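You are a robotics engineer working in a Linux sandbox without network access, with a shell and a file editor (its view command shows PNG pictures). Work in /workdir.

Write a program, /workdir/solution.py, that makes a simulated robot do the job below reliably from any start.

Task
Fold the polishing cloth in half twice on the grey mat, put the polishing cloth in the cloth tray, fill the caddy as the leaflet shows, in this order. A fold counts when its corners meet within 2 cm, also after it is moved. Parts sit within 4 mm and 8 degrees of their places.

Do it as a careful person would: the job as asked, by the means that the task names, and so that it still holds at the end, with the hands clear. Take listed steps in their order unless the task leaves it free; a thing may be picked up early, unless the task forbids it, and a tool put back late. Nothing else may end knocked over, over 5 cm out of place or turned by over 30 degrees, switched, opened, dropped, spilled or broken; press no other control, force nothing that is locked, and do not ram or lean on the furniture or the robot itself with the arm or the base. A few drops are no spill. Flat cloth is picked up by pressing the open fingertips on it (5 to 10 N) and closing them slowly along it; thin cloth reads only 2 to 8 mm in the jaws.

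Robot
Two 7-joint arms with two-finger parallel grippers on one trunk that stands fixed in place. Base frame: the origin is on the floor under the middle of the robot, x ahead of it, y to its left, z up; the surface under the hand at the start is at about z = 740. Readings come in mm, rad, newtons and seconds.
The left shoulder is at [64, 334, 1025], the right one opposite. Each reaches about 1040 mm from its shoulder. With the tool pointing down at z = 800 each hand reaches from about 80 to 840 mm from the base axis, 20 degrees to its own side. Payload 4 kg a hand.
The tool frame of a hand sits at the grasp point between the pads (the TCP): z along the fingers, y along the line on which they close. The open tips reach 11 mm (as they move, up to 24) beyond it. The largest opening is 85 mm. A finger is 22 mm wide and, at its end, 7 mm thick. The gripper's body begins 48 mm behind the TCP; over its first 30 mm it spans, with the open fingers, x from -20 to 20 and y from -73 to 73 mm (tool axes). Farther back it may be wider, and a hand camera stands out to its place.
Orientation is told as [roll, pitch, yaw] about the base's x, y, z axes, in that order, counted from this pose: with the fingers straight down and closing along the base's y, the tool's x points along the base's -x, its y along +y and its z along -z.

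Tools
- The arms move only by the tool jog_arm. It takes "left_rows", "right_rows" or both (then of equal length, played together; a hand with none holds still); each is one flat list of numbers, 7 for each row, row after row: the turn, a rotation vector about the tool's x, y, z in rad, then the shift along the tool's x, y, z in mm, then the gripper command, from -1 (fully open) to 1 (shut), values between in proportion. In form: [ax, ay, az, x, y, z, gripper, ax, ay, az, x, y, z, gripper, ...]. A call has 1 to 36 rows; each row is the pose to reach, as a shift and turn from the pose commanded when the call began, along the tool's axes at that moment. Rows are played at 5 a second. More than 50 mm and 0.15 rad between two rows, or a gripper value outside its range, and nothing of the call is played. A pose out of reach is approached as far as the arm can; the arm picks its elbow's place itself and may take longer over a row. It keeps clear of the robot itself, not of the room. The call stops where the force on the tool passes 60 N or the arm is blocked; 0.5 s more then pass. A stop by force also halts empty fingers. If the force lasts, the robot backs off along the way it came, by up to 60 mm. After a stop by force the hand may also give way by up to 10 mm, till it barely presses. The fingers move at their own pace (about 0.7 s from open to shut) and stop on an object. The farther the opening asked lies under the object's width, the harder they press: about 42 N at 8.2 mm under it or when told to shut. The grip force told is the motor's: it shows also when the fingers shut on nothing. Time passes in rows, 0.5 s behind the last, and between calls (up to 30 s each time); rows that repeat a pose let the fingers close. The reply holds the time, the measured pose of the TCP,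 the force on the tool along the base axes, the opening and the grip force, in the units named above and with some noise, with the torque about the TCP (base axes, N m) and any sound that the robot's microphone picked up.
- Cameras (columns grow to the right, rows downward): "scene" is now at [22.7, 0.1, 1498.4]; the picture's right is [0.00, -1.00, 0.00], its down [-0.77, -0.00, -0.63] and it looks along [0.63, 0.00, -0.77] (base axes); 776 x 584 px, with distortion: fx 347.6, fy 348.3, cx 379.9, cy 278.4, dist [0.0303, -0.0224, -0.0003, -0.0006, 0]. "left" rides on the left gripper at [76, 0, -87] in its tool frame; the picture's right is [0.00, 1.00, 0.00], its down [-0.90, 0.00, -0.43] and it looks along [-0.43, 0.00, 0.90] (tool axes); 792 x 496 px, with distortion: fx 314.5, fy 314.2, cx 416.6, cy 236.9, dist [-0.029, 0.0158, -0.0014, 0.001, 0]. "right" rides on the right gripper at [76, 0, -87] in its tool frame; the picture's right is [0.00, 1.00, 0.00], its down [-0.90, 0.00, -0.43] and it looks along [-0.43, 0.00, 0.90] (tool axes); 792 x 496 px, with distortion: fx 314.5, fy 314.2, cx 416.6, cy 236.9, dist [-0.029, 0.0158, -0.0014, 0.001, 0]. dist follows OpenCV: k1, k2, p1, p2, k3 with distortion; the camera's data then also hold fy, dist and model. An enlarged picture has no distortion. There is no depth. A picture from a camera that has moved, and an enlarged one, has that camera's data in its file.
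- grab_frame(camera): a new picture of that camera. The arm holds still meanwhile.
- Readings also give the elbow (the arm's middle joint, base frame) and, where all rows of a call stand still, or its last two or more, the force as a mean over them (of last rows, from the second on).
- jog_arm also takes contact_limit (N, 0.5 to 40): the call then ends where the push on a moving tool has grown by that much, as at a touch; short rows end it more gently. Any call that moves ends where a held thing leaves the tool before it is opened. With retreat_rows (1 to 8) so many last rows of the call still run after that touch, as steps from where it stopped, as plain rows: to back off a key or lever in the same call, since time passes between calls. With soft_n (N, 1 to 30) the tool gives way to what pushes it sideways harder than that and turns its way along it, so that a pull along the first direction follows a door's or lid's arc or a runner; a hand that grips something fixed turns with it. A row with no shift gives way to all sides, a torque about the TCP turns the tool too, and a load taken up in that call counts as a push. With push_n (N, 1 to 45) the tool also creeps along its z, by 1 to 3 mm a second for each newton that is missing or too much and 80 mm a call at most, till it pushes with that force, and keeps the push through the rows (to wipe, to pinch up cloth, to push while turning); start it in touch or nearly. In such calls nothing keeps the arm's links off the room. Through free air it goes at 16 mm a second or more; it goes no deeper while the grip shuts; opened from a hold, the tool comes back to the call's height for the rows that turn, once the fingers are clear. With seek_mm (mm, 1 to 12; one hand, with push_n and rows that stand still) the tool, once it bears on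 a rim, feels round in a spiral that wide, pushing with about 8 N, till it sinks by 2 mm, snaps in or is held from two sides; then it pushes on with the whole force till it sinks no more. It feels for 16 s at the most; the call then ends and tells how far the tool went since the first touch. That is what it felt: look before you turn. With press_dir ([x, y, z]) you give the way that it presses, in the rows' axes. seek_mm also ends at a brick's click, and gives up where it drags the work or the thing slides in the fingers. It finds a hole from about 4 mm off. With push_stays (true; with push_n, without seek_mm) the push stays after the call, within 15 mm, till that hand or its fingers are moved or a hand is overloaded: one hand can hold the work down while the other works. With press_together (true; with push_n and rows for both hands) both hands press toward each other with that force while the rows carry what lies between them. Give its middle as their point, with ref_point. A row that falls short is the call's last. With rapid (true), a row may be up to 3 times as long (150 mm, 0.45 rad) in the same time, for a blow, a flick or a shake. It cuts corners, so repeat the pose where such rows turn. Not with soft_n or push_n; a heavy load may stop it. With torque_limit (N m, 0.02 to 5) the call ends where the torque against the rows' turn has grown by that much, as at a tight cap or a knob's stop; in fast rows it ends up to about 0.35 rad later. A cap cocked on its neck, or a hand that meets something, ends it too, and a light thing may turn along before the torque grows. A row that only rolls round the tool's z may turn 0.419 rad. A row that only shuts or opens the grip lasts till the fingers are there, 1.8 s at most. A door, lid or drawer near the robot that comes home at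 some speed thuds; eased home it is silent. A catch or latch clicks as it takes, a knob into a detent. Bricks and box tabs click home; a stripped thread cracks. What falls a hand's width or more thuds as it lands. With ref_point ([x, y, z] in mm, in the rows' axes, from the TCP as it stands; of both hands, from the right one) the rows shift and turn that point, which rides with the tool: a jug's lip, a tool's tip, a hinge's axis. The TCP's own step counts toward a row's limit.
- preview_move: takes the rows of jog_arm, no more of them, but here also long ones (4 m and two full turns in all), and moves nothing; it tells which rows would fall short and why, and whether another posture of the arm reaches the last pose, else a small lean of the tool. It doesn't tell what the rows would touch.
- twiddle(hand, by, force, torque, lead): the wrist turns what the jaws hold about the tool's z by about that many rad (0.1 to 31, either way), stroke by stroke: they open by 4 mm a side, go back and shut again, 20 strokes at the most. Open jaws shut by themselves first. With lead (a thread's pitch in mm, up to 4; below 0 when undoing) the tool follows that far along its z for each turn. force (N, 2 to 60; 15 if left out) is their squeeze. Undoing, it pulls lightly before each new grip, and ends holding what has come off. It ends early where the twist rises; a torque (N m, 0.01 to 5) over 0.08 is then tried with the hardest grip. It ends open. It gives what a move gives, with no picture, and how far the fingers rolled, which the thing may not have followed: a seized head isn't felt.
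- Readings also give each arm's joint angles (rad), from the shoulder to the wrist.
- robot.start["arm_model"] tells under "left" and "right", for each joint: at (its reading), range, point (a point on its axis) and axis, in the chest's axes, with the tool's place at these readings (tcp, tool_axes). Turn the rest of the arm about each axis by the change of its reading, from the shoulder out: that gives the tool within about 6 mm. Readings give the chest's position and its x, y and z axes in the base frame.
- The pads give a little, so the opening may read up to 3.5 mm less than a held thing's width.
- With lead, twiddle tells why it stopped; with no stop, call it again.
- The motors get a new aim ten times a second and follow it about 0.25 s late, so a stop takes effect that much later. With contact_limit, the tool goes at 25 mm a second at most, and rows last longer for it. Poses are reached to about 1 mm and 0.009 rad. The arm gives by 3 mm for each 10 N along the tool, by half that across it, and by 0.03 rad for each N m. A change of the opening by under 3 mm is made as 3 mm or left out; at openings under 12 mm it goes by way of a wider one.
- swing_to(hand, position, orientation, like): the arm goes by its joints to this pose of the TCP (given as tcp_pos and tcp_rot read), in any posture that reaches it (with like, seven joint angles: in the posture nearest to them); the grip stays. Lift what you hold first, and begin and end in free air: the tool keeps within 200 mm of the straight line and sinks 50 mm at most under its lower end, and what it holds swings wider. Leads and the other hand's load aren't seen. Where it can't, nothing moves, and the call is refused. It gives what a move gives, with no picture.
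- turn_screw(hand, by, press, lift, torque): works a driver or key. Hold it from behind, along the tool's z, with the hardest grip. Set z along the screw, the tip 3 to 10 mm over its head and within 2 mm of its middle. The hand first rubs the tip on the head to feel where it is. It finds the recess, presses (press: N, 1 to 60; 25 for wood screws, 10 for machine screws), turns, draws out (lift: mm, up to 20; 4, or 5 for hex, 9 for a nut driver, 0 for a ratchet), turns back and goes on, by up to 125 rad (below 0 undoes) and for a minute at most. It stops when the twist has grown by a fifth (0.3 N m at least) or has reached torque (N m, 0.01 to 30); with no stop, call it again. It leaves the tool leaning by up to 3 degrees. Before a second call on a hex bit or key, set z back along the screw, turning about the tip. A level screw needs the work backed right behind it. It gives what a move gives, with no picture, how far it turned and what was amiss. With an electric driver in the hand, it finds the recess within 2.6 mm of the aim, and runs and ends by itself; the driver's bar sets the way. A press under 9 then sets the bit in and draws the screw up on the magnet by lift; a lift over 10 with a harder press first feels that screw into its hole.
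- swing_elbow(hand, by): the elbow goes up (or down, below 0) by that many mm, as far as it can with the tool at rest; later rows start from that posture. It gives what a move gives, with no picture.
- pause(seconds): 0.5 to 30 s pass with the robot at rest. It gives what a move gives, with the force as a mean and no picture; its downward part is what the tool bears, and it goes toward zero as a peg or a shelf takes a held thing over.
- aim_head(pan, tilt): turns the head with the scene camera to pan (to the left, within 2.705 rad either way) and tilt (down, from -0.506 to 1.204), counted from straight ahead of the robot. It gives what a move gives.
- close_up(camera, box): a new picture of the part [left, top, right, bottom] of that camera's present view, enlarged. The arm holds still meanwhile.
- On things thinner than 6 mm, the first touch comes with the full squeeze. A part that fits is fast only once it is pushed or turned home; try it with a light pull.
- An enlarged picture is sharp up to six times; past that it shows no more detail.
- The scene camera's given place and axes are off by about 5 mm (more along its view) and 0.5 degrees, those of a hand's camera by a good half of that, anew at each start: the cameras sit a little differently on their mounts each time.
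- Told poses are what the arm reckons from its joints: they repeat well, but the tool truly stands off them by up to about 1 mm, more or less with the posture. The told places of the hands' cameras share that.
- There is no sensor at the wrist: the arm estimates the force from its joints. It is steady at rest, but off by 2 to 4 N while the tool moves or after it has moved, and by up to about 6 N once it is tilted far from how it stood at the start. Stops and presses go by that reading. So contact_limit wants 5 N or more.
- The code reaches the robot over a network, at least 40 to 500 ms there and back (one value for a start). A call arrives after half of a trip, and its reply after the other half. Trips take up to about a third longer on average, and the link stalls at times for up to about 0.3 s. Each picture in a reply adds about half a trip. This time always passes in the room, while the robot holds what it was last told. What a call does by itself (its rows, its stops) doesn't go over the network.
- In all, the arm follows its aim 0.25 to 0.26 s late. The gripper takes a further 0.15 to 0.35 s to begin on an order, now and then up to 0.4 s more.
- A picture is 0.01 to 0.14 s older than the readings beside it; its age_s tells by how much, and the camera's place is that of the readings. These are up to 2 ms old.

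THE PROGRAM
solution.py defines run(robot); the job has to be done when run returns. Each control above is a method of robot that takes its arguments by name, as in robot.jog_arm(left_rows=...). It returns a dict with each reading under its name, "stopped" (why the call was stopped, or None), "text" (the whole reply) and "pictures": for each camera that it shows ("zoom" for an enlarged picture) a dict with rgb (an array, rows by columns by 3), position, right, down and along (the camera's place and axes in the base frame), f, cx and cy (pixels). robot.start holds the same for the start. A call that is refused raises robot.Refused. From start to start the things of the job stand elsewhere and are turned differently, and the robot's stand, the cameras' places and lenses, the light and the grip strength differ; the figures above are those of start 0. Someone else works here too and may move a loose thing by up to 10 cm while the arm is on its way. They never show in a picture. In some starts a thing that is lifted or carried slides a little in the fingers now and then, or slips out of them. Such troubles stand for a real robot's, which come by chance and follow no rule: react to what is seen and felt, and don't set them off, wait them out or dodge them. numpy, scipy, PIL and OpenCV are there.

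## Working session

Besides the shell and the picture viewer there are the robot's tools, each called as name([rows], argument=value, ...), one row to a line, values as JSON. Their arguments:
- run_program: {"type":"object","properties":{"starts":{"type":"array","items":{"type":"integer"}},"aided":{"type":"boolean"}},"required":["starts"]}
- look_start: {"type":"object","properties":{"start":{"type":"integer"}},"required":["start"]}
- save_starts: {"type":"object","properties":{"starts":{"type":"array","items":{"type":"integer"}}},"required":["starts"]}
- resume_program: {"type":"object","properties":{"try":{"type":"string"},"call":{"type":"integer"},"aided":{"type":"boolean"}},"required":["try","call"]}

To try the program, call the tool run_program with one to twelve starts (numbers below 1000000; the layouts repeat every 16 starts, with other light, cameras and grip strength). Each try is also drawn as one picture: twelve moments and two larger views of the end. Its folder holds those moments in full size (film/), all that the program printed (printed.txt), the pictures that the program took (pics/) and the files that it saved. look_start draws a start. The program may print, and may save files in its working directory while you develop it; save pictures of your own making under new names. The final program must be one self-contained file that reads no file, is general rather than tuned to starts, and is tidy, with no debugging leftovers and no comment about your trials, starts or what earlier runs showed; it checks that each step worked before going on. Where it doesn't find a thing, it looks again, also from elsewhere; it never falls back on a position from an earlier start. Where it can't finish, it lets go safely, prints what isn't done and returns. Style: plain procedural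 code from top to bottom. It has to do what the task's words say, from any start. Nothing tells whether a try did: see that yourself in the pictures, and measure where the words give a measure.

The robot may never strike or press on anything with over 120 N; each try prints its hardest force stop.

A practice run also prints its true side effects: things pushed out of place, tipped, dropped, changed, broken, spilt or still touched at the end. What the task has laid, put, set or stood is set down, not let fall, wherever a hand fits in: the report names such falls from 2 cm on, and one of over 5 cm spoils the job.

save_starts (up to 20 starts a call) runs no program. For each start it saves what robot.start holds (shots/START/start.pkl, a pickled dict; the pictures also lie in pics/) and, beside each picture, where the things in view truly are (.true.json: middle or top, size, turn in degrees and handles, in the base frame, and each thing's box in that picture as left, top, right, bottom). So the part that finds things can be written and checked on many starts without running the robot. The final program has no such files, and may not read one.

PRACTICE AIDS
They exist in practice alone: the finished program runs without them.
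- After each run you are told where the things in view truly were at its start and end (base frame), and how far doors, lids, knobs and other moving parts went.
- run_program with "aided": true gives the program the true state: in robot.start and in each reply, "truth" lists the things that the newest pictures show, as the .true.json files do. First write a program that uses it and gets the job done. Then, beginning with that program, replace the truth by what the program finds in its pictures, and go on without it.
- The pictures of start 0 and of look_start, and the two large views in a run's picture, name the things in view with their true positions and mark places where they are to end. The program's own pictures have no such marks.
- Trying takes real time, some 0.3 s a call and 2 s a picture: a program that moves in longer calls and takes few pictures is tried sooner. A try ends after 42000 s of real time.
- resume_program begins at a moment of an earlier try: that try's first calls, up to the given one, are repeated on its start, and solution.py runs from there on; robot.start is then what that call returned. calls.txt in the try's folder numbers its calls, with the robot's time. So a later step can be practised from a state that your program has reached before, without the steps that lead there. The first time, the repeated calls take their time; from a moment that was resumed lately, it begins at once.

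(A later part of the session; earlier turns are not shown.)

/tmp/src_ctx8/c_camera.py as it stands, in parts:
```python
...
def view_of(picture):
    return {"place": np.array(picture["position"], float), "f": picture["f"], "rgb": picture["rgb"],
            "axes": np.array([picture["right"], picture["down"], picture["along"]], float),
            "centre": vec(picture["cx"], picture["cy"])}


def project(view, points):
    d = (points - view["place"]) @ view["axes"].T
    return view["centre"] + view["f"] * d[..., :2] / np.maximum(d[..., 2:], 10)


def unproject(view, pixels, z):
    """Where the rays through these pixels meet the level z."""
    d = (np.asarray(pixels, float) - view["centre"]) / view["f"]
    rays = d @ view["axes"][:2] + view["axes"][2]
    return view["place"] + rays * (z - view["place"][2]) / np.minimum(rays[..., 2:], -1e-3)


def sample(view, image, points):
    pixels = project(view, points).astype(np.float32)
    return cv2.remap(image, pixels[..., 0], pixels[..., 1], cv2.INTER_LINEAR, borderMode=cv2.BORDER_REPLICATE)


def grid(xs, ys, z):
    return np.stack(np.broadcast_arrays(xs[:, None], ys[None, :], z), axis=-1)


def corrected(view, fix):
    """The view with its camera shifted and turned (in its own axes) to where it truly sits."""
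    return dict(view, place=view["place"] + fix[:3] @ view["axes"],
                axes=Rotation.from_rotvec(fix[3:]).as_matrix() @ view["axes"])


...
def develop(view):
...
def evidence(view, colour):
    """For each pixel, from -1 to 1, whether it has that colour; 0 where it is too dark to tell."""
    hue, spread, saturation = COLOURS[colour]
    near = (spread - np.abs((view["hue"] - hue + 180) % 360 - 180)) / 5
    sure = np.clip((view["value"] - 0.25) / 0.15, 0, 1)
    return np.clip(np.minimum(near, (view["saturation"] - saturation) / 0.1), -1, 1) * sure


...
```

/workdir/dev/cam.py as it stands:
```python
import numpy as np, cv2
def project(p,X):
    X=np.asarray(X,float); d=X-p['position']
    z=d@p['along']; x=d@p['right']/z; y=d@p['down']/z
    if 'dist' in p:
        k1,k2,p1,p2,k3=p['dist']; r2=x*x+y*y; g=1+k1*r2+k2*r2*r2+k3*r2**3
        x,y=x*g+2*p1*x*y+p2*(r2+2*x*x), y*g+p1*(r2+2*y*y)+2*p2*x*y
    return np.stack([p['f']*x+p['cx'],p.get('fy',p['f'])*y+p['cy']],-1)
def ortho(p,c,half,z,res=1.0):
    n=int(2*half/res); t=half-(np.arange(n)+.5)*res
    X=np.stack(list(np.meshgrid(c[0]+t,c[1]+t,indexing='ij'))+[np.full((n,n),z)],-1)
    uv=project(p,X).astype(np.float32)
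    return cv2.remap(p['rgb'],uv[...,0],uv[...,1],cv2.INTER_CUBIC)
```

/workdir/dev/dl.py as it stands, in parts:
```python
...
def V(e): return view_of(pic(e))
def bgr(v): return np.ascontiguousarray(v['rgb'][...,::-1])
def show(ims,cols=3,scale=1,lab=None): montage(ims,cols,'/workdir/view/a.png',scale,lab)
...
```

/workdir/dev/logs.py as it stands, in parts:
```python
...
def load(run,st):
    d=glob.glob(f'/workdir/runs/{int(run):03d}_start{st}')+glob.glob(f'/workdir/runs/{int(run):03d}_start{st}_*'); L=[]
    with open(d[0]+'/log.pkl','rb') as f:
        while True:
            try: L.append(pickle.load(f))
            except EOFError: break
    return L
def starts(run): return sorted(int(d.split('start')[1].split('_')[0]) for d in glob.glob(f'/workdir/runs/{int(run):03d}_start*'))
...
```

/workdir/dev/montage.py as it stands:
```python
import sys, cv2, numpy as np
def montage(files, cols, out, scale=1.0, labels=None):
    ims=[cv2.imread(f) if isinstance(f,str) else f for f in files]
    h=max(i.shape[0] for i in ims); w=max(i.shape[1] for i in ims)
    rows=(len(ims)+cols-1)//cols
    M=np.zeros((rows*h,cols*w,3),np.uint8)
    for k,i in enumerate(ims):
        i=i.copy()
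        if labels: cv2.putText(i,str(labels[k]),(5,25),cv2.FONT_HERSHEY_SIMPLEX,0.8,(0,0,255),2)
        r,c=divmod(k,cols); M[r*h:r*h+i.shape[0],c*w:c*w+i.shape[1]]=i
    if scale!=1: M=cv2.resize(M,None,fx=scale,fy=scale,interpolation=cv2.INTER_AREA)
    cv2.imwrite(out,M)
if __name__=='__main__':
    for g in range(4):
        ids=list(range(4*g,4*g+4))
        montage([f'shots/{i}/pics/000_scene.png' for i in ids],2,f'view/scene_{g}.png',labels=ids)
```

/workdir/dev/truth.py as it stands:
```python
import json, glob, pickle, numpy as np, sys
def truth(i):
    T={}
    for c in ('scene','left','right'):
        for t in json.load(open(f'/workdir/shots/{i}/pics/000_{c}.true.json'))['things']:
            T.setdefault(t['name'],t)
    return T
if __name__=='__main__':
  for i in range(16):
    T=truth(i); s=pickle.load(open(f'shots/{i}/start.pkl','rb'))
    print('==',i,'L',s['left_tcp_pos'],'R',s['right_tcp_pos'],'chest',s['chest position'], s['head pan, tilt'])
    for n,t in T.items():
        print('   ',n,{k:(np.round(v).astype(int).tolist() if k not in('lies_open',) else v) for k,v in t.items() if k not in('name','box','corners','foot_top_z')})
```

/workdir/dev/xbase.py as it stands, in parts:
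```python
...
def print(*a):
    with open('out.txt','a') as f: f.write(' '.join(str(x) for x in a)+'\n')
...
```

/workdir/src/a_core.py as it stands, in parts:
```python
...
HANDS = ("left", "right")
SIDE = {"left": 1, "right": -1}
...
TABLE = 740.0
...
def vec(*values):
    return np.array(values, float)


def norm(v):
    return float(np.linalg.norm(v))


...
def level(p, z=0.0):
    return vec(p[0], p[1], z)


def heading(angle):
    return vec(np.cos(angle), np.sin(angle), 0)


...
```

View /workdir/view/b.png

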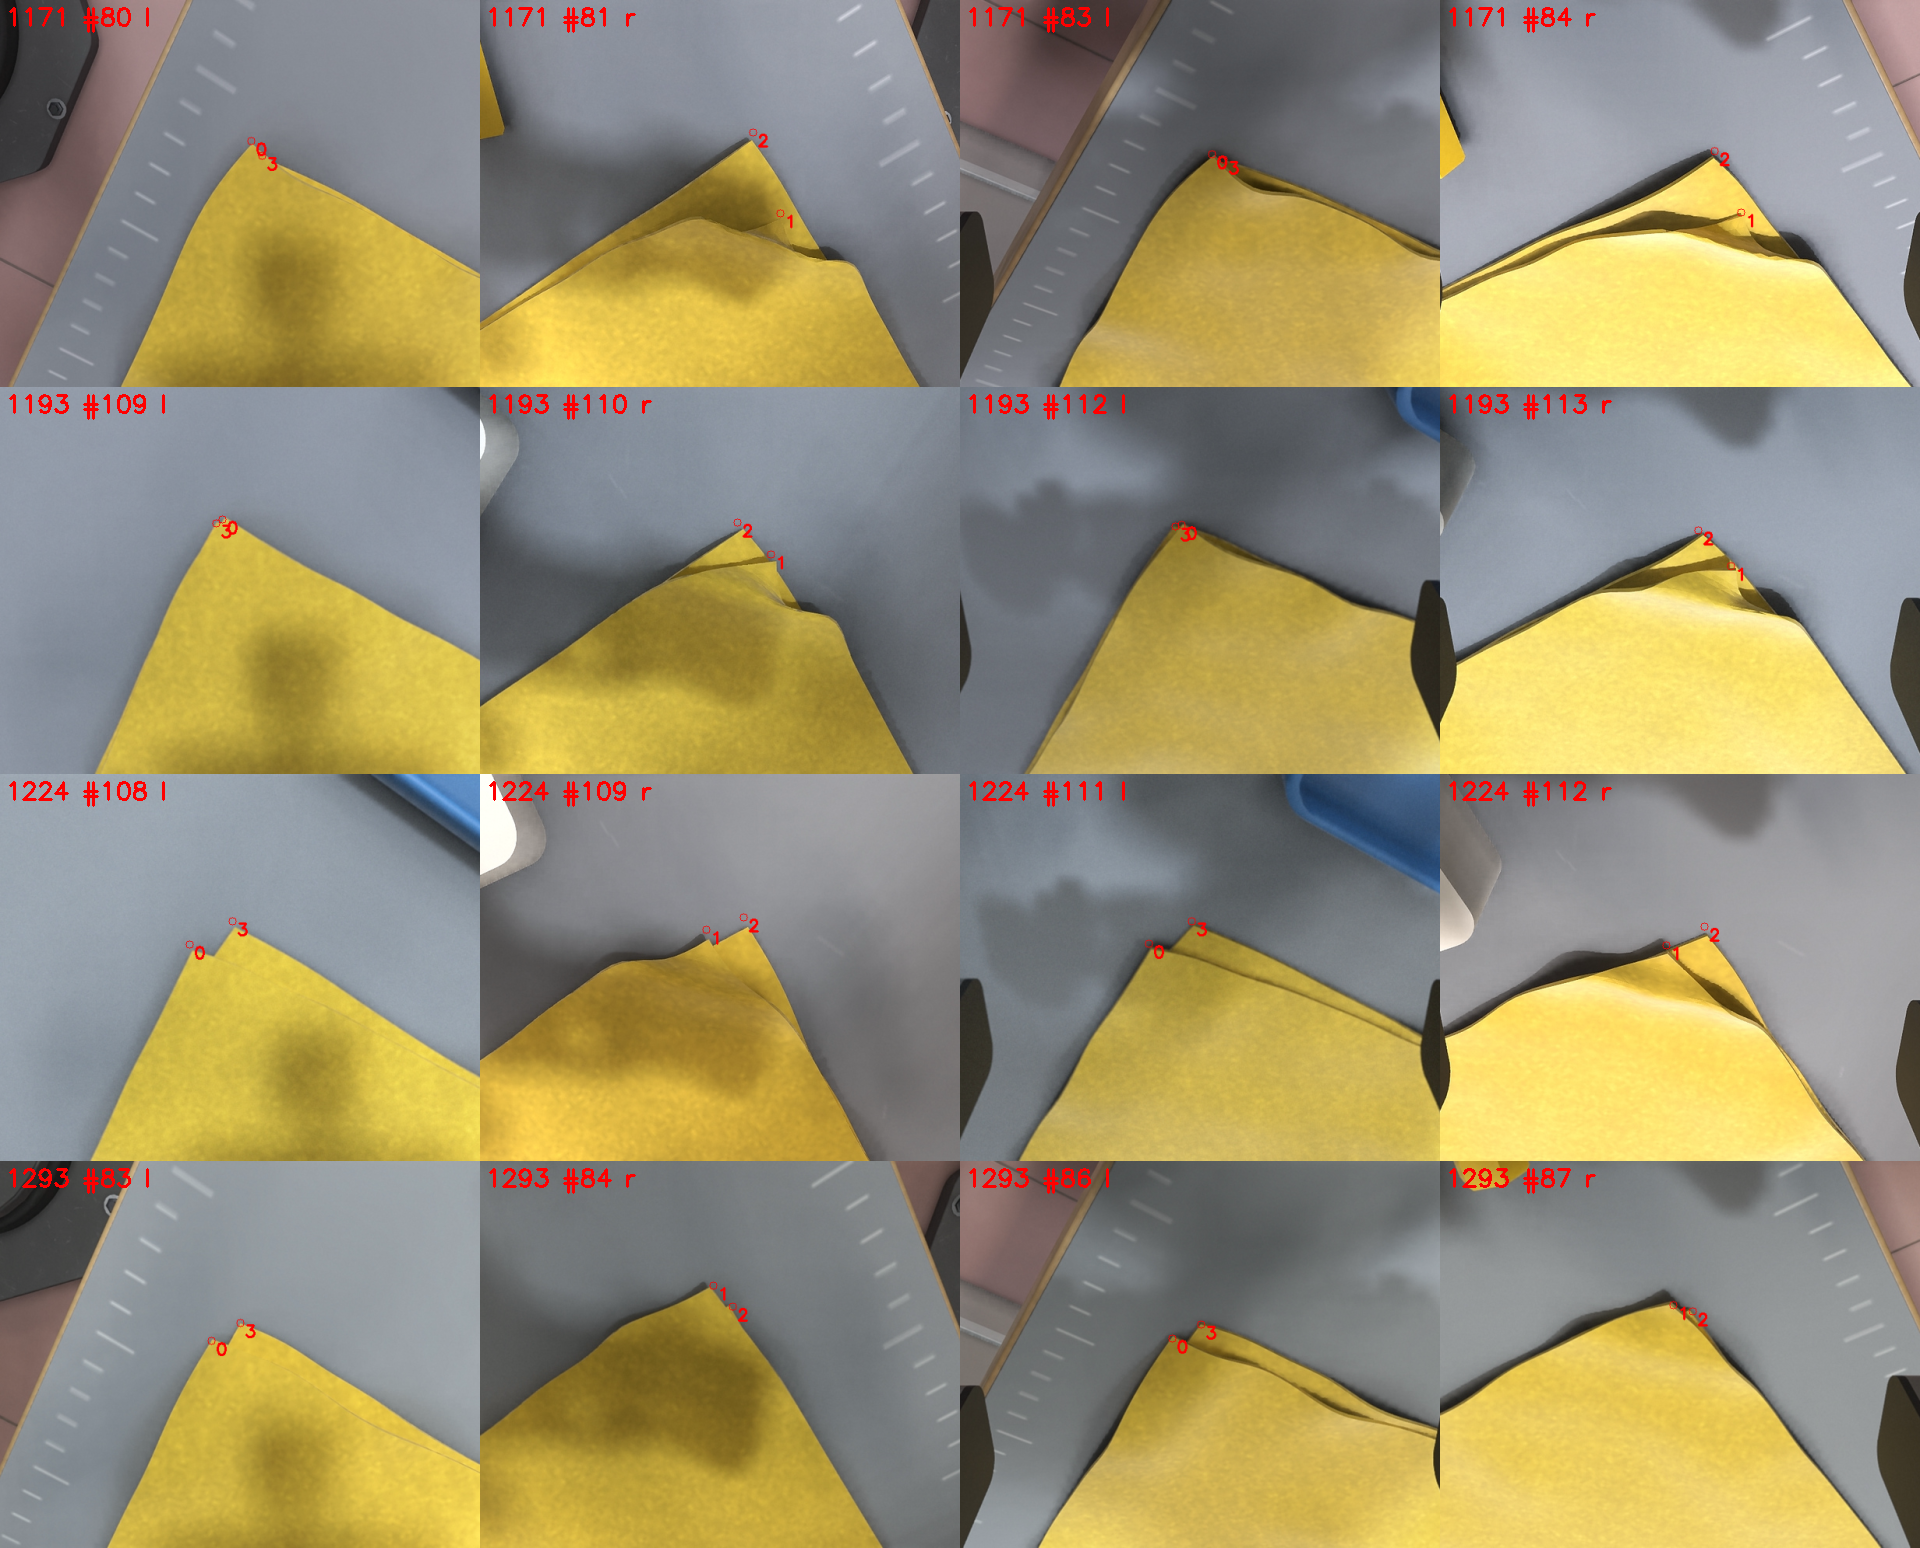

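View /workdir/view/a.png

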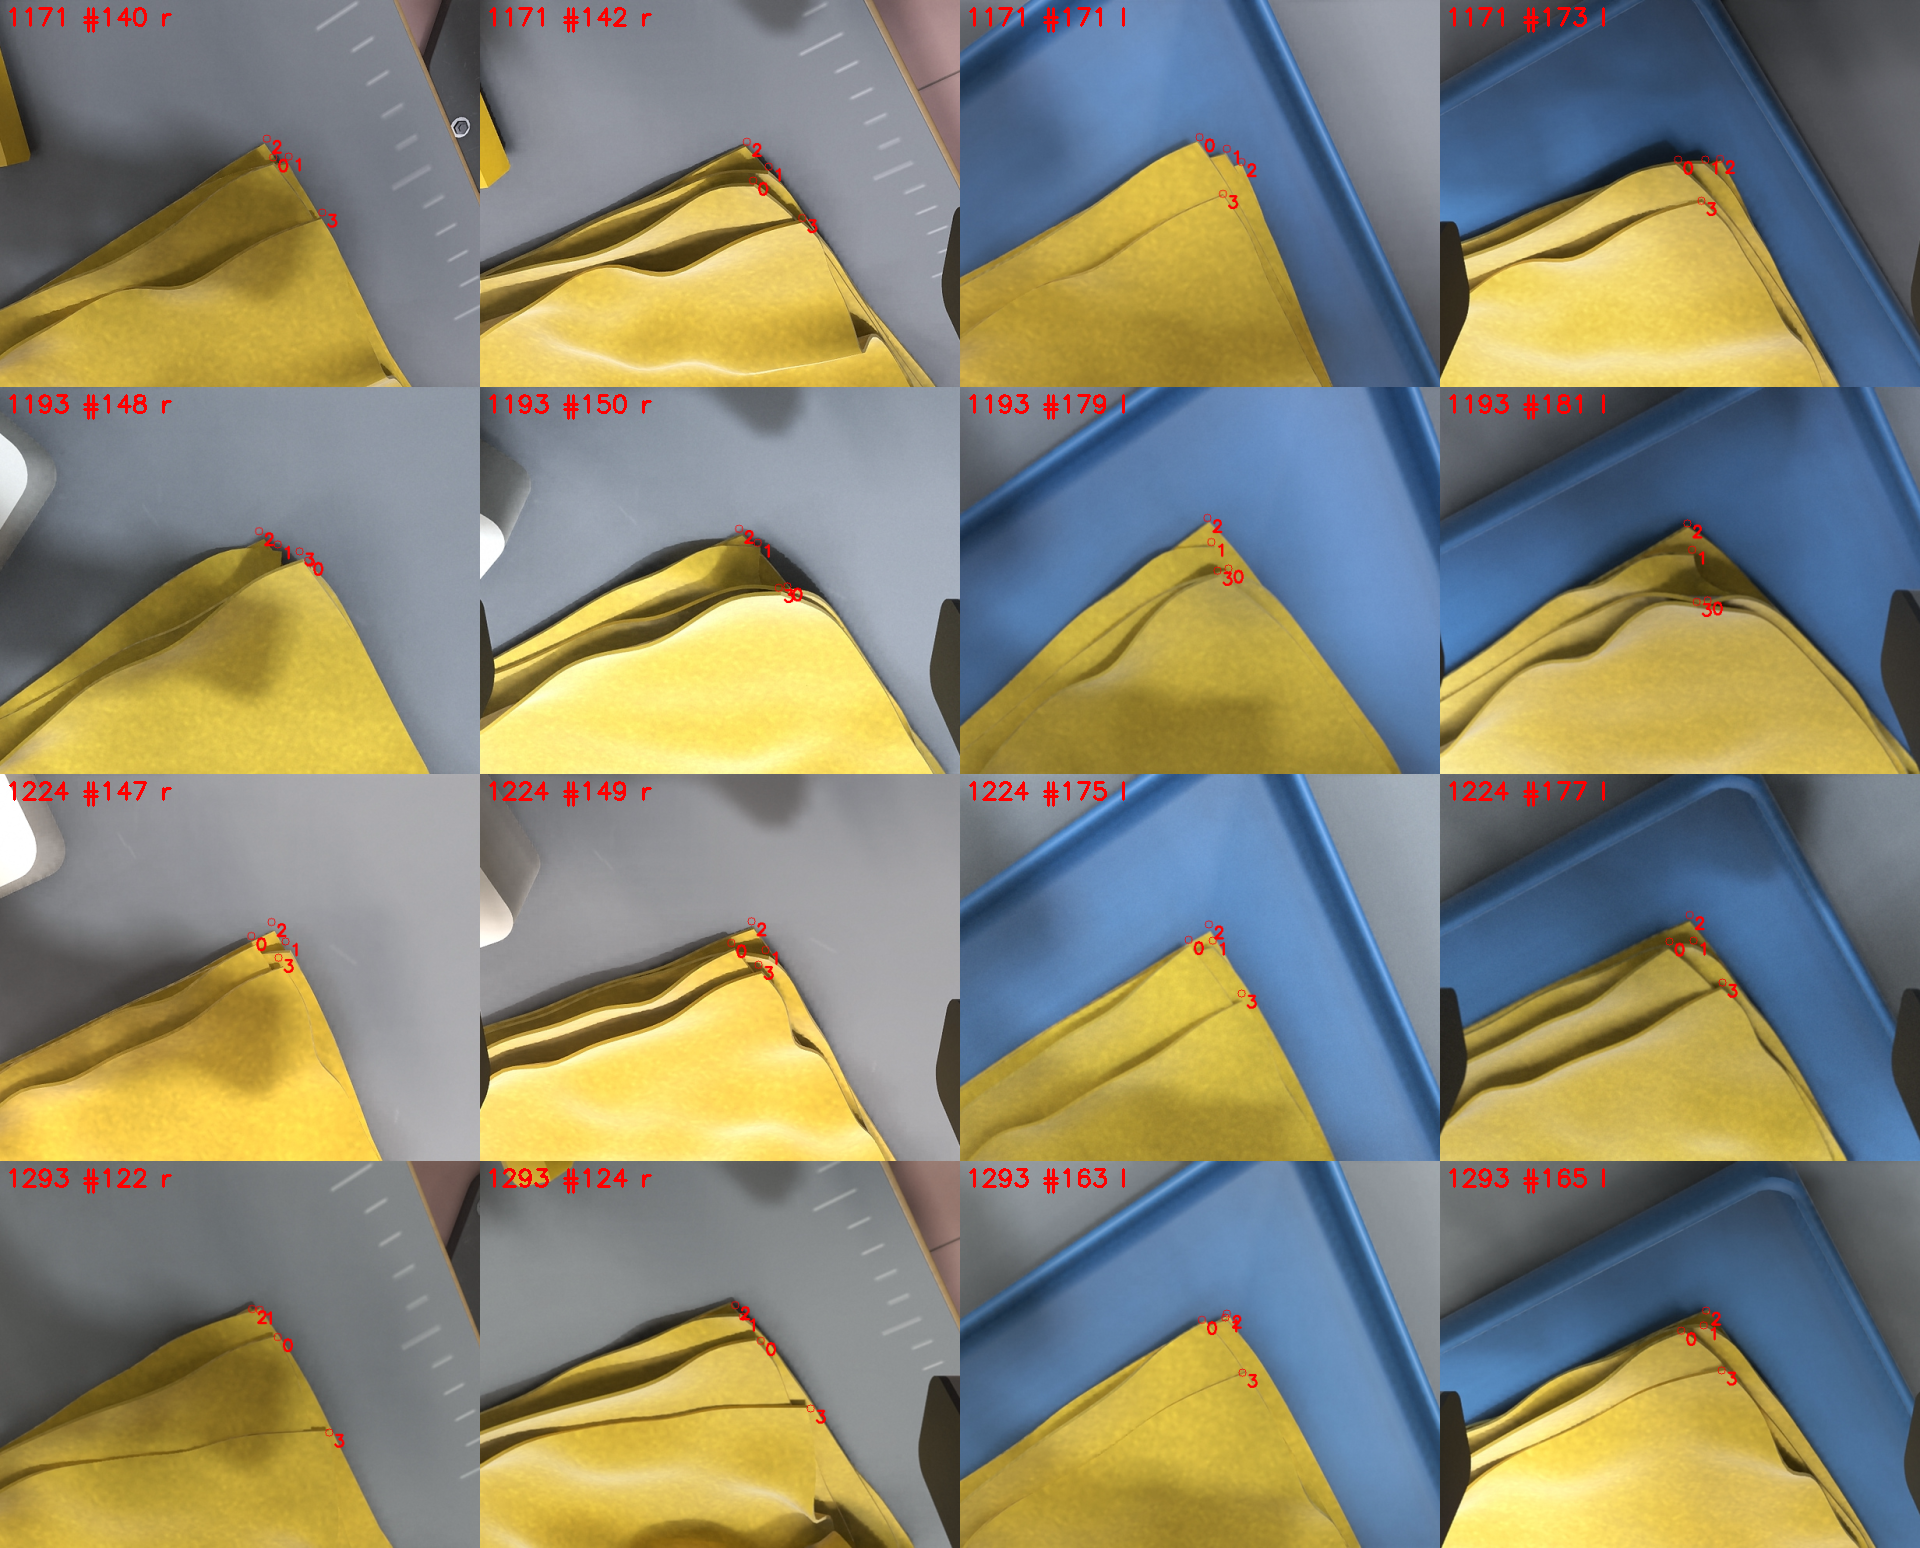

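```bash
cd /workdir && cat dev/logs.py; cat > dev/pk_make.py <<'EOF'
# pk_make RUN... -> dev/pk_RUN.pkl : peek samples
exec(open('/workdir/dev/dl.py').read())
import pickle
for run in sys.argv[1:]:
    S=[]
    for st in starts(run):
        L=[e for e in load(run,st) if 'pic' in e and 'peek' in e['who']]
        for hand in HANDS:
            P=[e for e in L if e['kw']['camera']==hand]
            two=int(run)>=27
            for grp in (zip(P[::2],P[1::2]) if two else zip(P)):
                e=grp[-1]; s=pickle.loads(e['state'])
                stage=1 if 'match_corners' in e['who'] else 2 if hand=='right' else 3
                side=SIDE[hand] if stage==1 else -1; height={1:4,2:8,3:12}[stage]
                T=[t for t in e['r'].get('truth',[]) if t['name']=='polishing cloth']
                if not T: print('no truth',st,e['n']); continue
                k=np.array(T[0]['own_corners']); v=V(e)
                corner=level(v['place']-125*heading(2.1*side)-12*X+8*side*Y,TABLE)
                S.append(dict(run=run,st=st,n=e['n'],hand=hand,stage=stage,side=side,height=height,k=k,want=s['want'][side] if side in s['want'] else None,corner=corner,
                     pics=[(g['pic'],g['fix'][hand]) for g in grp],parts=s['parts']))
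    pickle.dump(S,open(f'/workdir/dev/pk_{run}.pkl','wb')); print(run,len(S))
    for s in S:
        if s['want'] is not None and run=='027':
            t,b=s['k'][s['want'][0]],s['k'][s['want'][1]]; f=vec(1,-s['side'],1)
            print(s['st'],s['n'],s['stage'],s['hand'][0],'top-bot',np.round((t-b)*f),'bot-mem',np.round((b-s['corner'])*f))
EOF
python3 dev/pk_make.py 026 027
```

```text
import glob,pickle,numpy as np,cv2,sys
sys.path.insert(0,'/workdir/dev')
from cam import project; from montage import montage
def load(run,st):
    d=glob.glob(f'/workdir/runs/{int(run):03d}_start{st}')+glob.glob(f'/workdir/runs/{int(run):03d}_start{st}_*'); L=[]
    with open(d[0]+'/log.pkl','rb') as f:
        while True:
            try: L.append(pickle.load(f))
            except EOFError: break
    return L
def starts(run): return sorted(int(d.split('start')[1].split('_')[0]) for d in glob.glob(f'/workdir/runs/{int(run):03d}_start*'))
def pic(e): return dict(e['pic'],rgb=cv2.imdecode(e['pic']['rgb'],1))
def tr(e): return {t['name']:t for t in e['r'].get('truth') or []}
def draw(e,mark=True):
    p=pic(e); im=p['rgb'][...,::-1].copy(); T=tr(e)
    if mark and 'polishing cloth' in T:
        for k,u in enumerate(np.clip(project(p,T['polishing cloth']['own_corners']),-999,9999).astype(int)):
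            cv2.circle(im,tuple(u.tolist()),4,(255,0,0),-1); cv2.putText(im,str(k),tuple(u.tolist()),0,.8,(0,0,255),2)
    return im
if __name__=='__main__':
    # logs.py RUN starts|all scale cols SEL   SEL: python list of picture indices, '#n,n' call numbers, or a regex on the caller
    import re
    run=sys.argv[1]; sts=starts(run) if sys.argv[2]=='all' else sys.argv[2].split(','); sel=sys.argv[5]; ims=[];lab=[]
    for st in sts:
        P=[e for e in load(run,st) if 'pic' in e]
        if sel[0]=='[': E=[P[i] if -len(P)<=i<len(P) else None for i in eval(sel)]
        elif sel[0]=='#': E=[e for e in P if e['n'] in eval(sel[1:]+',')]
        else: E=[e for e in P if re.search(sel,e['who']+' '+e['kw'].get('camera',''))]
        for e in E:
            ims.append(draw(e) if e else np.zeros((9,9,3),np.uint8)); lab.append(f"{st} #{e['n']} {e['who'][:28]}" if e else '')
    montage(ims,int(sys.argv[4]),'/workdir/view/a.png',float(sys.argv[3]),lab); print(len(ims))
026 88
027 87
1157 76 1 l top-bot [47. 29.  1.] bot-mem [ 5. -1.  1.]
1157 85 1 l top-bot [17. 18.  2.] bot-mem [-9. -3.  1.]
1157 97 1 l top-bot [ 3. 13.  2.] bot-mem [-1.  1.  1.]
1157 77 1 r top-bot [14. -8.  1.] bot-mem [ 0. -0.  1.]
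1157 86 1 r top-bot [-3. -9.  6.] bot-mem [-2.  1.  1.]
1157 98 1 r top-bot [-4. -6.  7.] bot-mem [0. 1. 1.]
1171 83 1 l top-bot [-5. -2.  3.] bot-mem [10. -2.  1.]
1171 95 1 l top-bot [-31.  20.   0.] bot-mem [-1.  5.  1.]
1171 107 1 l top-bot [11. -2.  5.] bot-mem [-1.  1.  1.]
1171 116 1 l top-bot [0. 2. 3.] bot-mem [-0.  2.  1.]
1171 173 3 l top-bot [ 9.  4. 10.] bot-mem [-2.  4.  5.]
1171 183 3 l top-bot [ 3.  1. 10.] bot-mem [-1. -1.  5.]
1171 84 1 r top-bot [ 4. 24.  0.] bot-mem [-4.  2.  3.]
1171 96 1 r top-bot [2. 2. 2.] bot-mem [-1. -5.  1.]
1171 108 1 r top-bot [ 5. 13. 11.] bot-mem [-1.  2.  1.]
1171 117 1 r top-bot [ 2.  9. 11.] bot-mem [-2.  2.  1.]
1171 142 2 r top-bot [-4. 25. 11.] bot-mem [-2.  3.  1.]
1171 155 2 r top-bot [ 0. -4. 10.] bot-mem [-1.  2.  1.]
1193 112 1 l top-bot [ 1. -2.  1.] bot-mem [0. 1. 1.]
1193 124 1 l top-bot [-3.  7.  0.] bot-mem [-3.  4.  1.]
1193 181 3 l top-bot [ 4. 12. 21.] bot-mem [-1. -3.  8.]
1193 191 3 l top-bot [-1. -4. 14.] bot-mem [-1. -2.  5.]
1193 113 1 r top-bot [-4. 12.  6.] bot-mem [-3. -3.  1.]
1193 125 1 r top-bot [0. 5. 9.] bot-mem [-2. -6.  1.]
1193 150 2 r top-bot [-7.  8. 23.] bot-mem [-2. -0.  1.]
1193 163 2 r top-bot [-3.  0. 22.] bot-mem [-2. -1.  1.]
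1224 111 1 l top-bot [-8. 12.  3.] bot-mem [ 2. -1.  1.]
1224 123 1 l top-bot [2. 7. 5.] bot-mem [-2.  2.  1.]
1224 177 3 l top-bot [ 1. 22.  9.] bot-mem [ 3. -3.  5.]
1224 187 3 l top-bot [-5.  0. 13.] bot-mem [-1. -2.  5.]
1224 112 1 r top-bot [11. -3.  5.] bot-mem [-3.  0.  1.]
1224 124 1 r top-bot [2. 0. 9.] bot-mem [-2.  0.  1.]
1224 149 2 r top-bot [3. 9. 9.] bot-mem [-4.  2.  1.]
1224 159 2 r top-bot [2. 1. 8.] bot-mem [-1.  1.  1.]
1275 69 1 l top-bot [-3.  9.  0.] bot-mem [10.  0.  1.]
1275 81 1 l top-bot [-10.  14.   0.] bot-mem [1. 1. 1.]
1275 93 1 l top-bot [-10.  13.   0.] bot-mem [-1.  3.  1.]
1275 105 1 l top-bot [-7. 13.  0.] bot-mem [-1.  2.  1.]
1275 228 1 l top-bot [17. 21. -2.] bot-mem [-16.   2.   4.]
1275 237 1 l top-bot [12. 17. -1.] bot-mem [-13.  -5.   5.]
1275 246 1 l top-bot [13. 17.  0.] bot-mem [-11.  -2.   4.]
1275 255 1 l top-bot [12. 16.  0.] bot-mem [-11.  -1.   4.]
1275 264 1 l top-bot [ 5. 15.  1.] bot-mem [-3.  0.  1.]
1275 70 1 r top-bot [10.  9.  5.] bot-mem [-5. -1.  1.]
1275 82 1 r top-bot [7. 5. 3.] bot-mem [-4. -4.  1.]
1275 94 1 r top-bot [4. 5. 4.] bot-mem [-2. -2.  1.]
1275 106 1 r top-bot [3. 1. 9.] bot-mem [-1. -1.  1.]
1275 131 2 r top-bot [130. 117.  13.] bot-mem [-3.  2.  1.]
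1275 229 1 r top-bot [ 1. -3.  0.] bot-mem [-2.  0.  1.]
1275 238 1 r top-bot [0. 0. 2.] bot-mem [0. 2. 1.]
1275 247 1 r top-bot [0. 0. 2.] bot-mem [-1.  3.  1.]
1275 256 1 r top-bot [0. 0. 2.] bot-mem [-2.  3.  1.]
1275 265 1 r top-bot [-7.  2.  0.] bot-mem [-1.  1.  1.]
1293 86 1 l top-bot [-5.  9.  0.] bot-mem [ 5. -1.  1.]
1293 98 1 l top-bot [-2.  4.  0.] bot-mem [-0.  1.  1.]
1293 165 3 l top-bot [ 4. 16.  9.] bot-mem [-2. -2.  5.]
1293 175 3 l top-bot [ 3. 12.  9.] bot-mem [-1. -1.  5.]
1293 185 3 l top-bot [3. 2. 9.] bot-mem [-1. -2.  5.]
1293 87 1 r top-bot [ 2. -8.  5.] bot-mem [-1. -0.  1.]
1293 99 1 r top-bot [ 1. -5.  5.] bot-mem [-1.  0.  1.]
1293 124 2 r top-bot [-3. 44.  6.] bot-mem [-1.  1.  1.]
1293 137 2 r top-bot [-1.  8.  8.] bot-mem [-1.  0.  1.]
1293 147 2 r top-bot [-1.  1.  9.] bot-mem [-1.  0.  1.]
1310 175 1 l top-bot [28. 16. -3.] bot-mem [-1. -3.  7.]
1310 184 1 l top-bot [ 5. 16. -2.] bot-mem [-3. -2.  5.]
1310 238 3 l top-bot [-3. 23. 14.] bot-mem [  8. -12.   7.]
1310 251 3 l top-bot [-1.  2. 14.] bot-mem [0. 0. 5.]
1310 176 1 r top-bot [ 5. -1.  0.] bot-mem [ 7. -4.  7.]
1310 185 1 r top-bot [3. 1. 0.] bot-mem [-2. -1.  6.]
1310 210 2 r top-bot [ 9. 41. 12.] bot-mem [-0. -2.  5.]
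1310 220 2 r top-bot [-3. -2. 10.] bot-mem [-2. -1.  2.]
1327 121 1 l top-bot [-11.  13.   6.] bot-mem [16. -1.  1.]
1327 133 1 l top-bot [1. 1. 7.] bot-mem [-0.  1.  1.]
1327 187 3 l top-bot [ 6. 33.  9.] bot-mem [-8. -2.  7.]
1327 197 3 l top-bot [ 5.  1. 13.] bot-mem [-5. -1.  7.]
1327 122 1 r top-bot [15. -7.  3.] bot-mem [-11.  -2.   3.]
1327 134 1 r top-bot [5. 1. 6.] bot-mem [-4. -0.  2.]
1327 159 2 r top-bot [ 1. 16. 13.] bot-mem [-1. -1.  2.]
1327 169 2 r top-bot [ 2.  2. 13.] bot-mem [ 0. -0.  2.]
1334 106 1 l top-bot [3. 2. 2.] bot-mem [ 3. -3.  1.]
1334 115 1 l top-bot [0. 5. 2.] bot-mem [1. 1. 1.]
1334 172 3 l top-bot [ 8.  9. 13.] bot-mem [ 1. -1.  5.]
1334 182 3 l top-bot [ 3.  5. 14.] bot-mem [-1. -1.  5.]
1334 107 1 r top-bot [7. 4. 0.] bot-mem [-2. -2.  4.]
1334 116 1 r top-bot [ 3. -2.  4.] bot-mem [-3. -2.  2.]
1334 141 2 r top-bot [-3.  4. 20.] bot-mem [-1. -1.  1.]
1334 154 2 r top-bot [-3. -3. 15.] bot-mem [-0. -1.  1.]
```

```bash
cd /workdir && cat > dev/pk.py <<'EOF'
exec(open('/workdir/dev/dl.py').read())
import pickle
def samples(*runs):
    S=[s for r in runs for s in pickle.load(open(f'/workdir/dev/pk_{r}.pkl','rb')) if s['want'] is not None]
    return S
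def views_of(s):
    return [develop(corrected(view_of(dict(p,rgb=cv2.imdecode(p['rgb'],1))),f)) for p,f in s['pics']]
EOF
cat > dev/p1.py <<'EOF'
exec(open('/workdir/dev/pk.py').read())
S=samples('027'); ims=[];lab=[]
for s in [S[i] for i in eval(sys.argv[1])]:
    for v in views_of(s):
        t=np.arange(-25,70,0.3); cells=s['corner']+grid(t,-s['side']*t,s['height'])
        img=np.log(v['rgb'][...,:2].astype(np.float32).mean(axis=2)+6)
        g=sample(v,img,cells)
        ims.append(sample(v,bgr(v),cells))
        E=[]
        for k in (0,1):
            gg=g if k==0 else g.T
            f=cv2.GaussianBlur(gg,(0,0),sigmaX=3.5,sigmaY=0.8); c=cv2.GaussianBlur(gg,(0,0),sigmaX=3.5,sigmaY=3)
            d=np.gradient(f-c,axis=0); d=d if k==0 else d.T
            E.append(d)
        sd=np.median(np.abs(E[0][200:,200:]))*1.48
        e=np.dstack([np.clip(np.abs(E[0])/sd/10,0,1),np.clip(np.abs(E[1])/sd/10,0,1),np.clip(np.abs(E[1])/sd/10,0,1)])
        ims.append((e*255).astype(np.uint8)); lab+=[f"{s['st']} {s['n']}",f'{sd:.4f}']
show(ims,8,0.76,lab)
EOF
python3 dev/p1.py '[0,3,6,8,10,12,16,18,20,24,26,28,30,32]'
```

```text
(no output)
```

View /workdir/view/a.png

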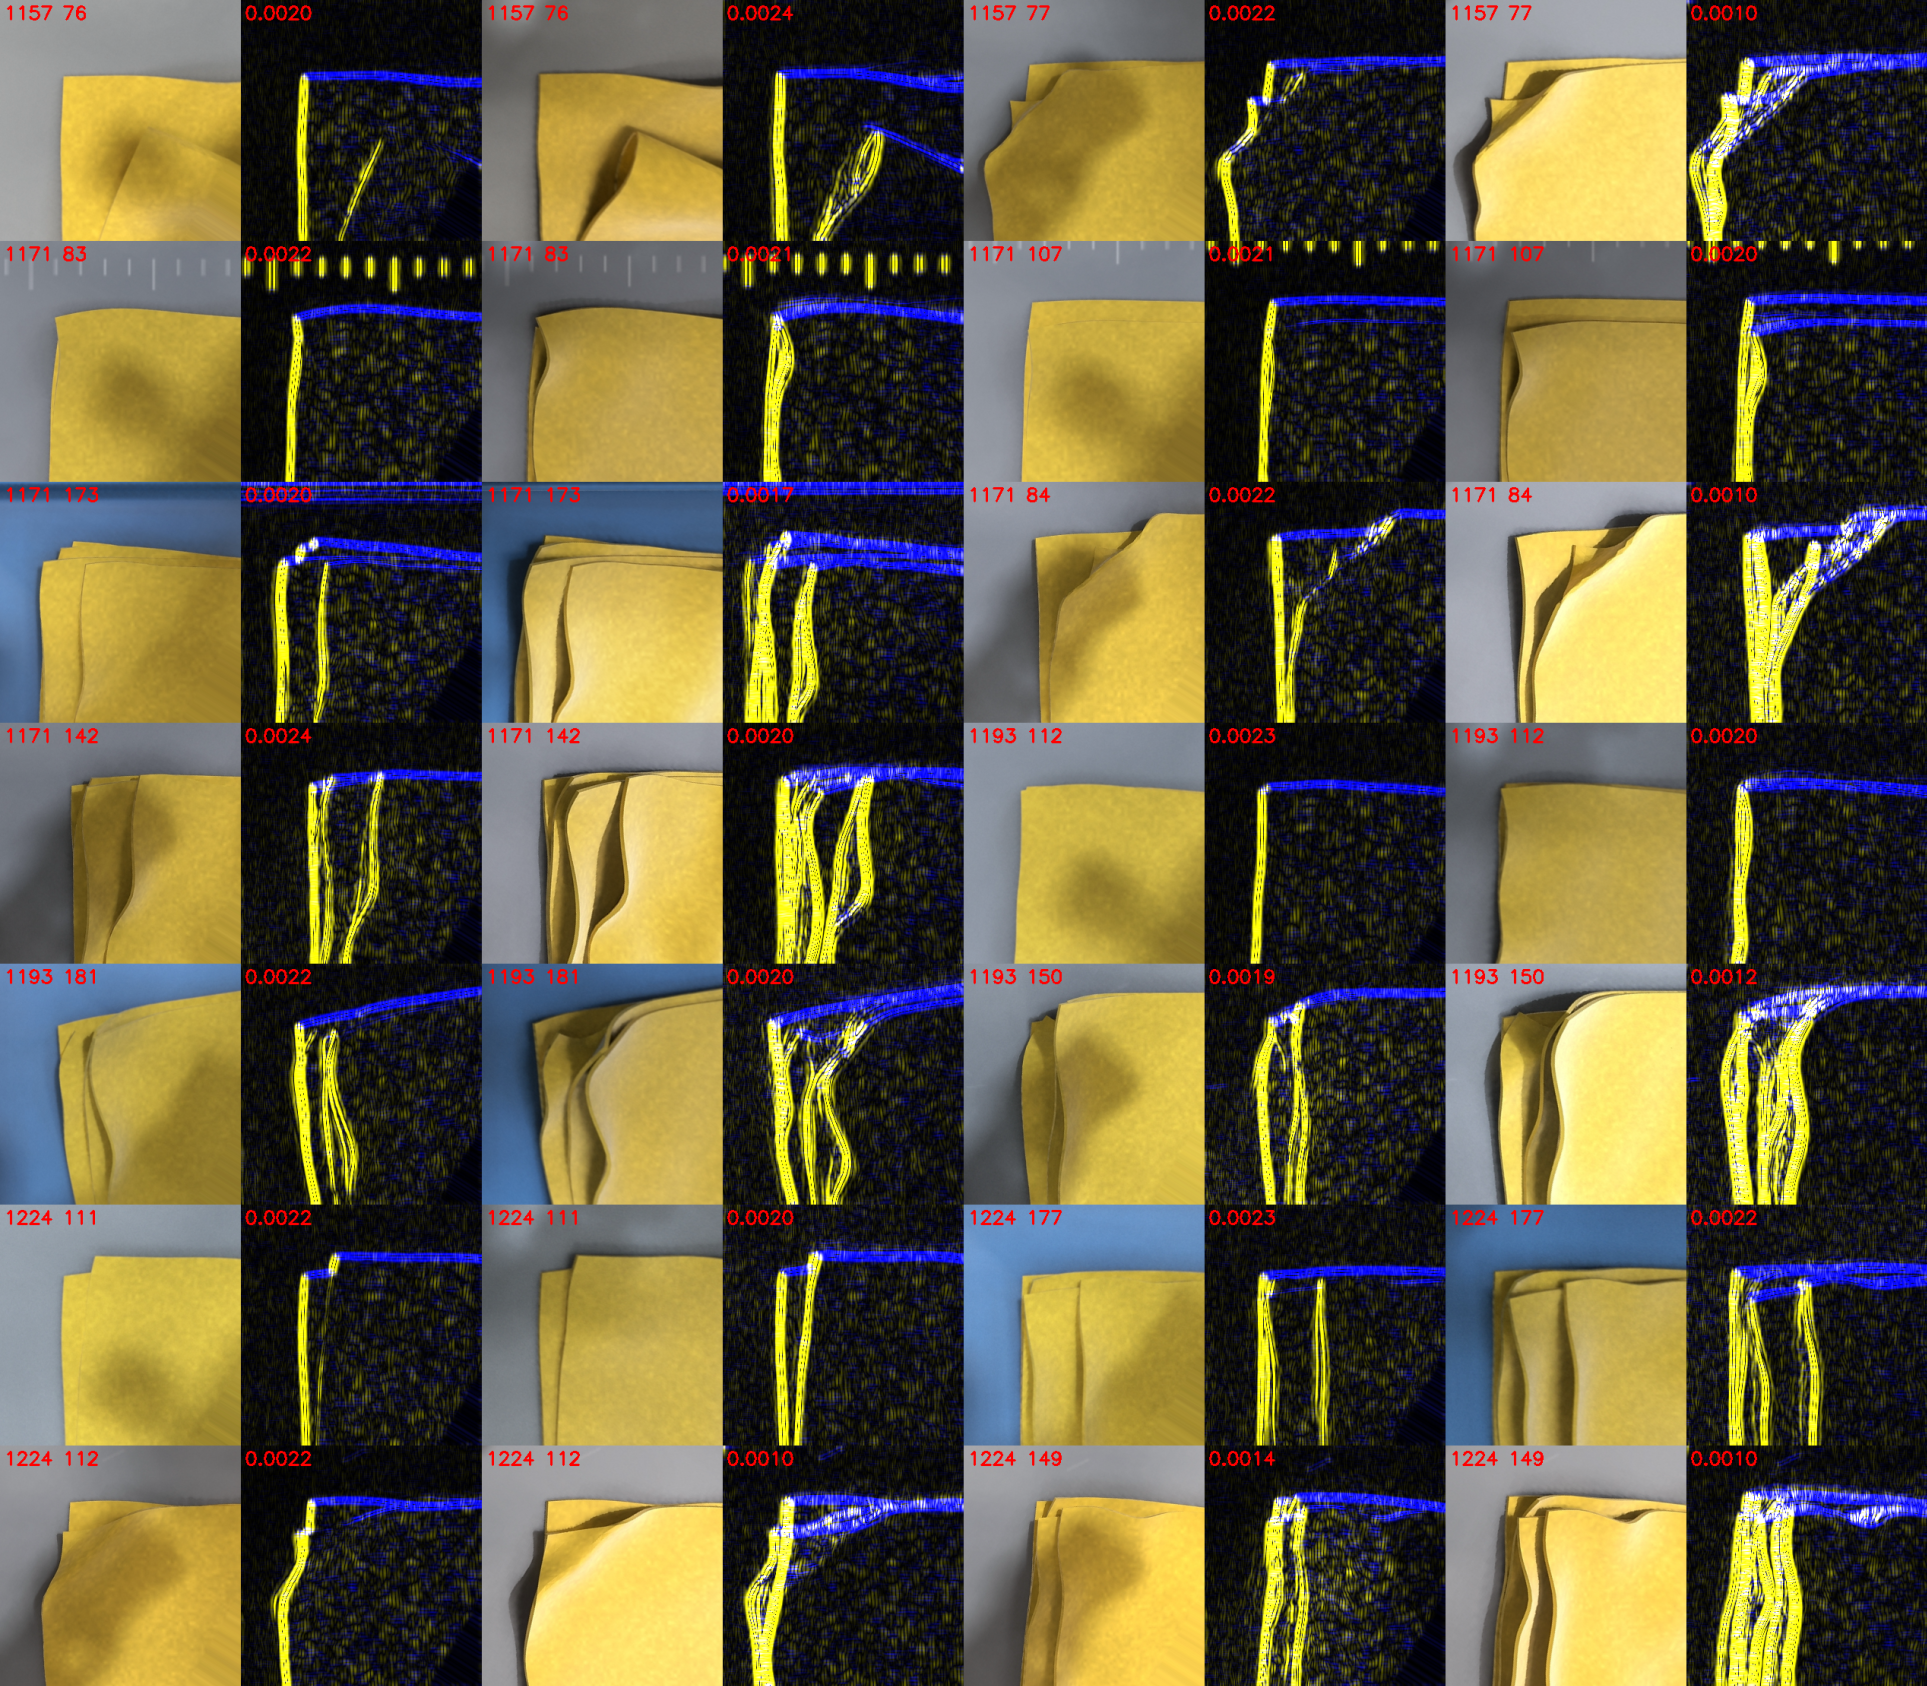

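```bash
cd /workdir && cat > dev/p2.py <<'EOF'
exec(open('/workdir/dev/pk.py').read())
from scipy import ndimage
CELL=0.4
def top_tip(v,s,z,thr=3.3,dbg=None):
    t=np.arange(-40,80,CELL); cells=s['corner']+grid(t,-s['side']*t,z)
    img=cv2.GaussianBlur(np.log(v['rgb'][...,:2].astype(np.float32).mean(axis=2)+6),(0,0),0.8)
    g=sample(v,img,cells); yellow=sample(v,evidence(v,'yellow'),cells)>0
    px=project(v,cells); shown=np.all((px>2)&(px<np.array(v['rgb'].shape[1::-1])-3),axis=-1)
    fine=g-cv2.GaussianBlur(g,(0,0),3)
    e=np.hypot(cv2.GaussianBlur(np.gradient(fine,axis=0),(0,0),sigmaX=2,sigmaY=0.3),cv2.GaussianBlur(np.gradient(fine,axis=1),(0,0),sigmaX=0.3,sigmaY=2))
    e=cv2.GaussianBlur(e,(0,0),1.0)
    depth=t[:,None]+t[None,:]
    sd=np.median(e[yellow&shown])
    free=yellow&shown&(e<max(thr*sd,0.011))
    disc=cv2.getStructuringElement(cv2.MORPH_ELLIPSE,(9,9))
    n,labels=cv2.connectedComponents(cv2.erode(free.astype(np.uint8),disc))
    k=1+np.argmax(np.bincount(labels[(depth>85)&(np.minimum(t[:,None],t[None,:])>30)],minlength=n+1)[1:])
    reg=labels==k
    i=np.unravel_index(np.argmin(np.where(reg,depth,1e9)),reg.shape)
    if dbg is not None:
        im=sample(v,bgr(v),cells); im[~free&yellow]//=2
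        cv2.drawContours(im,cv2.findContours(reg.astype(np.uint8),cv2.RETR_EXTERNAL,cv2.CHAIN_APPROX_NONE)[0],-1,(255,0,0),1)
        for j,kk in enumerate(s['k']):
            q=(unproject(v,project(v,kk),TABLE+z)-s['corner'])*vec(1,-s['side'],1); p=((q[1::-1]+40)/CELL).astype(int)
            cv2.circle(im,tuple(map(int,p)),3,(0,0,255) if j==s['want'][0] else (0,255,0),1)
        cv2.circle(im,(int(i[1]),int(i[0])),3,(255,0,0),-1); dbg.append(im)
    return cells[i],sd
S=samples('026','027'); R=[]; ims=[];lab=[]
for s in S:
    v=views_of(s)[-1]; z=s['height']; d=[]
    p,sd=top_tip(v,s,z,dbg=d); t=s['k'][s['want'][0]]
    q=unproject(v,project(v,t),TABLE+z); err=((p-q)*vec(1,-s['side'],1))[:2]
    R.append((*err,sd,t[2]-TABLE,s['stage'],s['side']))
    if norm(err-vec(4,4))>5: ims.append(d[0]); lab.append(f"{s['st']} {s['n']} {np.round(err)}")
R=np.array(R); print(len(R),len(ims),np.median(R,axis=0),np.percentile(R[:,2],[0,10,90,100]))
show(ims[:48],8,0.8,lab)
EOF
python3 dev/p2.py
```

```text
Traceback (most recent call last):
  File "/workdir/dev/p2.py", line 31, in <module>
    p,sd=top_tip(v,s,z,dbg=d); t=s['k'][s['want'][0]]
         ~~~~~~~^^^^^^^^^^^^^
  File "/workdir/dev/p2.py", line 25, in top_tip
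    cv2.circle(im,tuple(map(int,p)),3,(0,0,255) if j==s['want'][0] else (0,255,0),1)
                                                      ~~~~~~~~~^^^
IndexError: invalid index to scalar variable.
```

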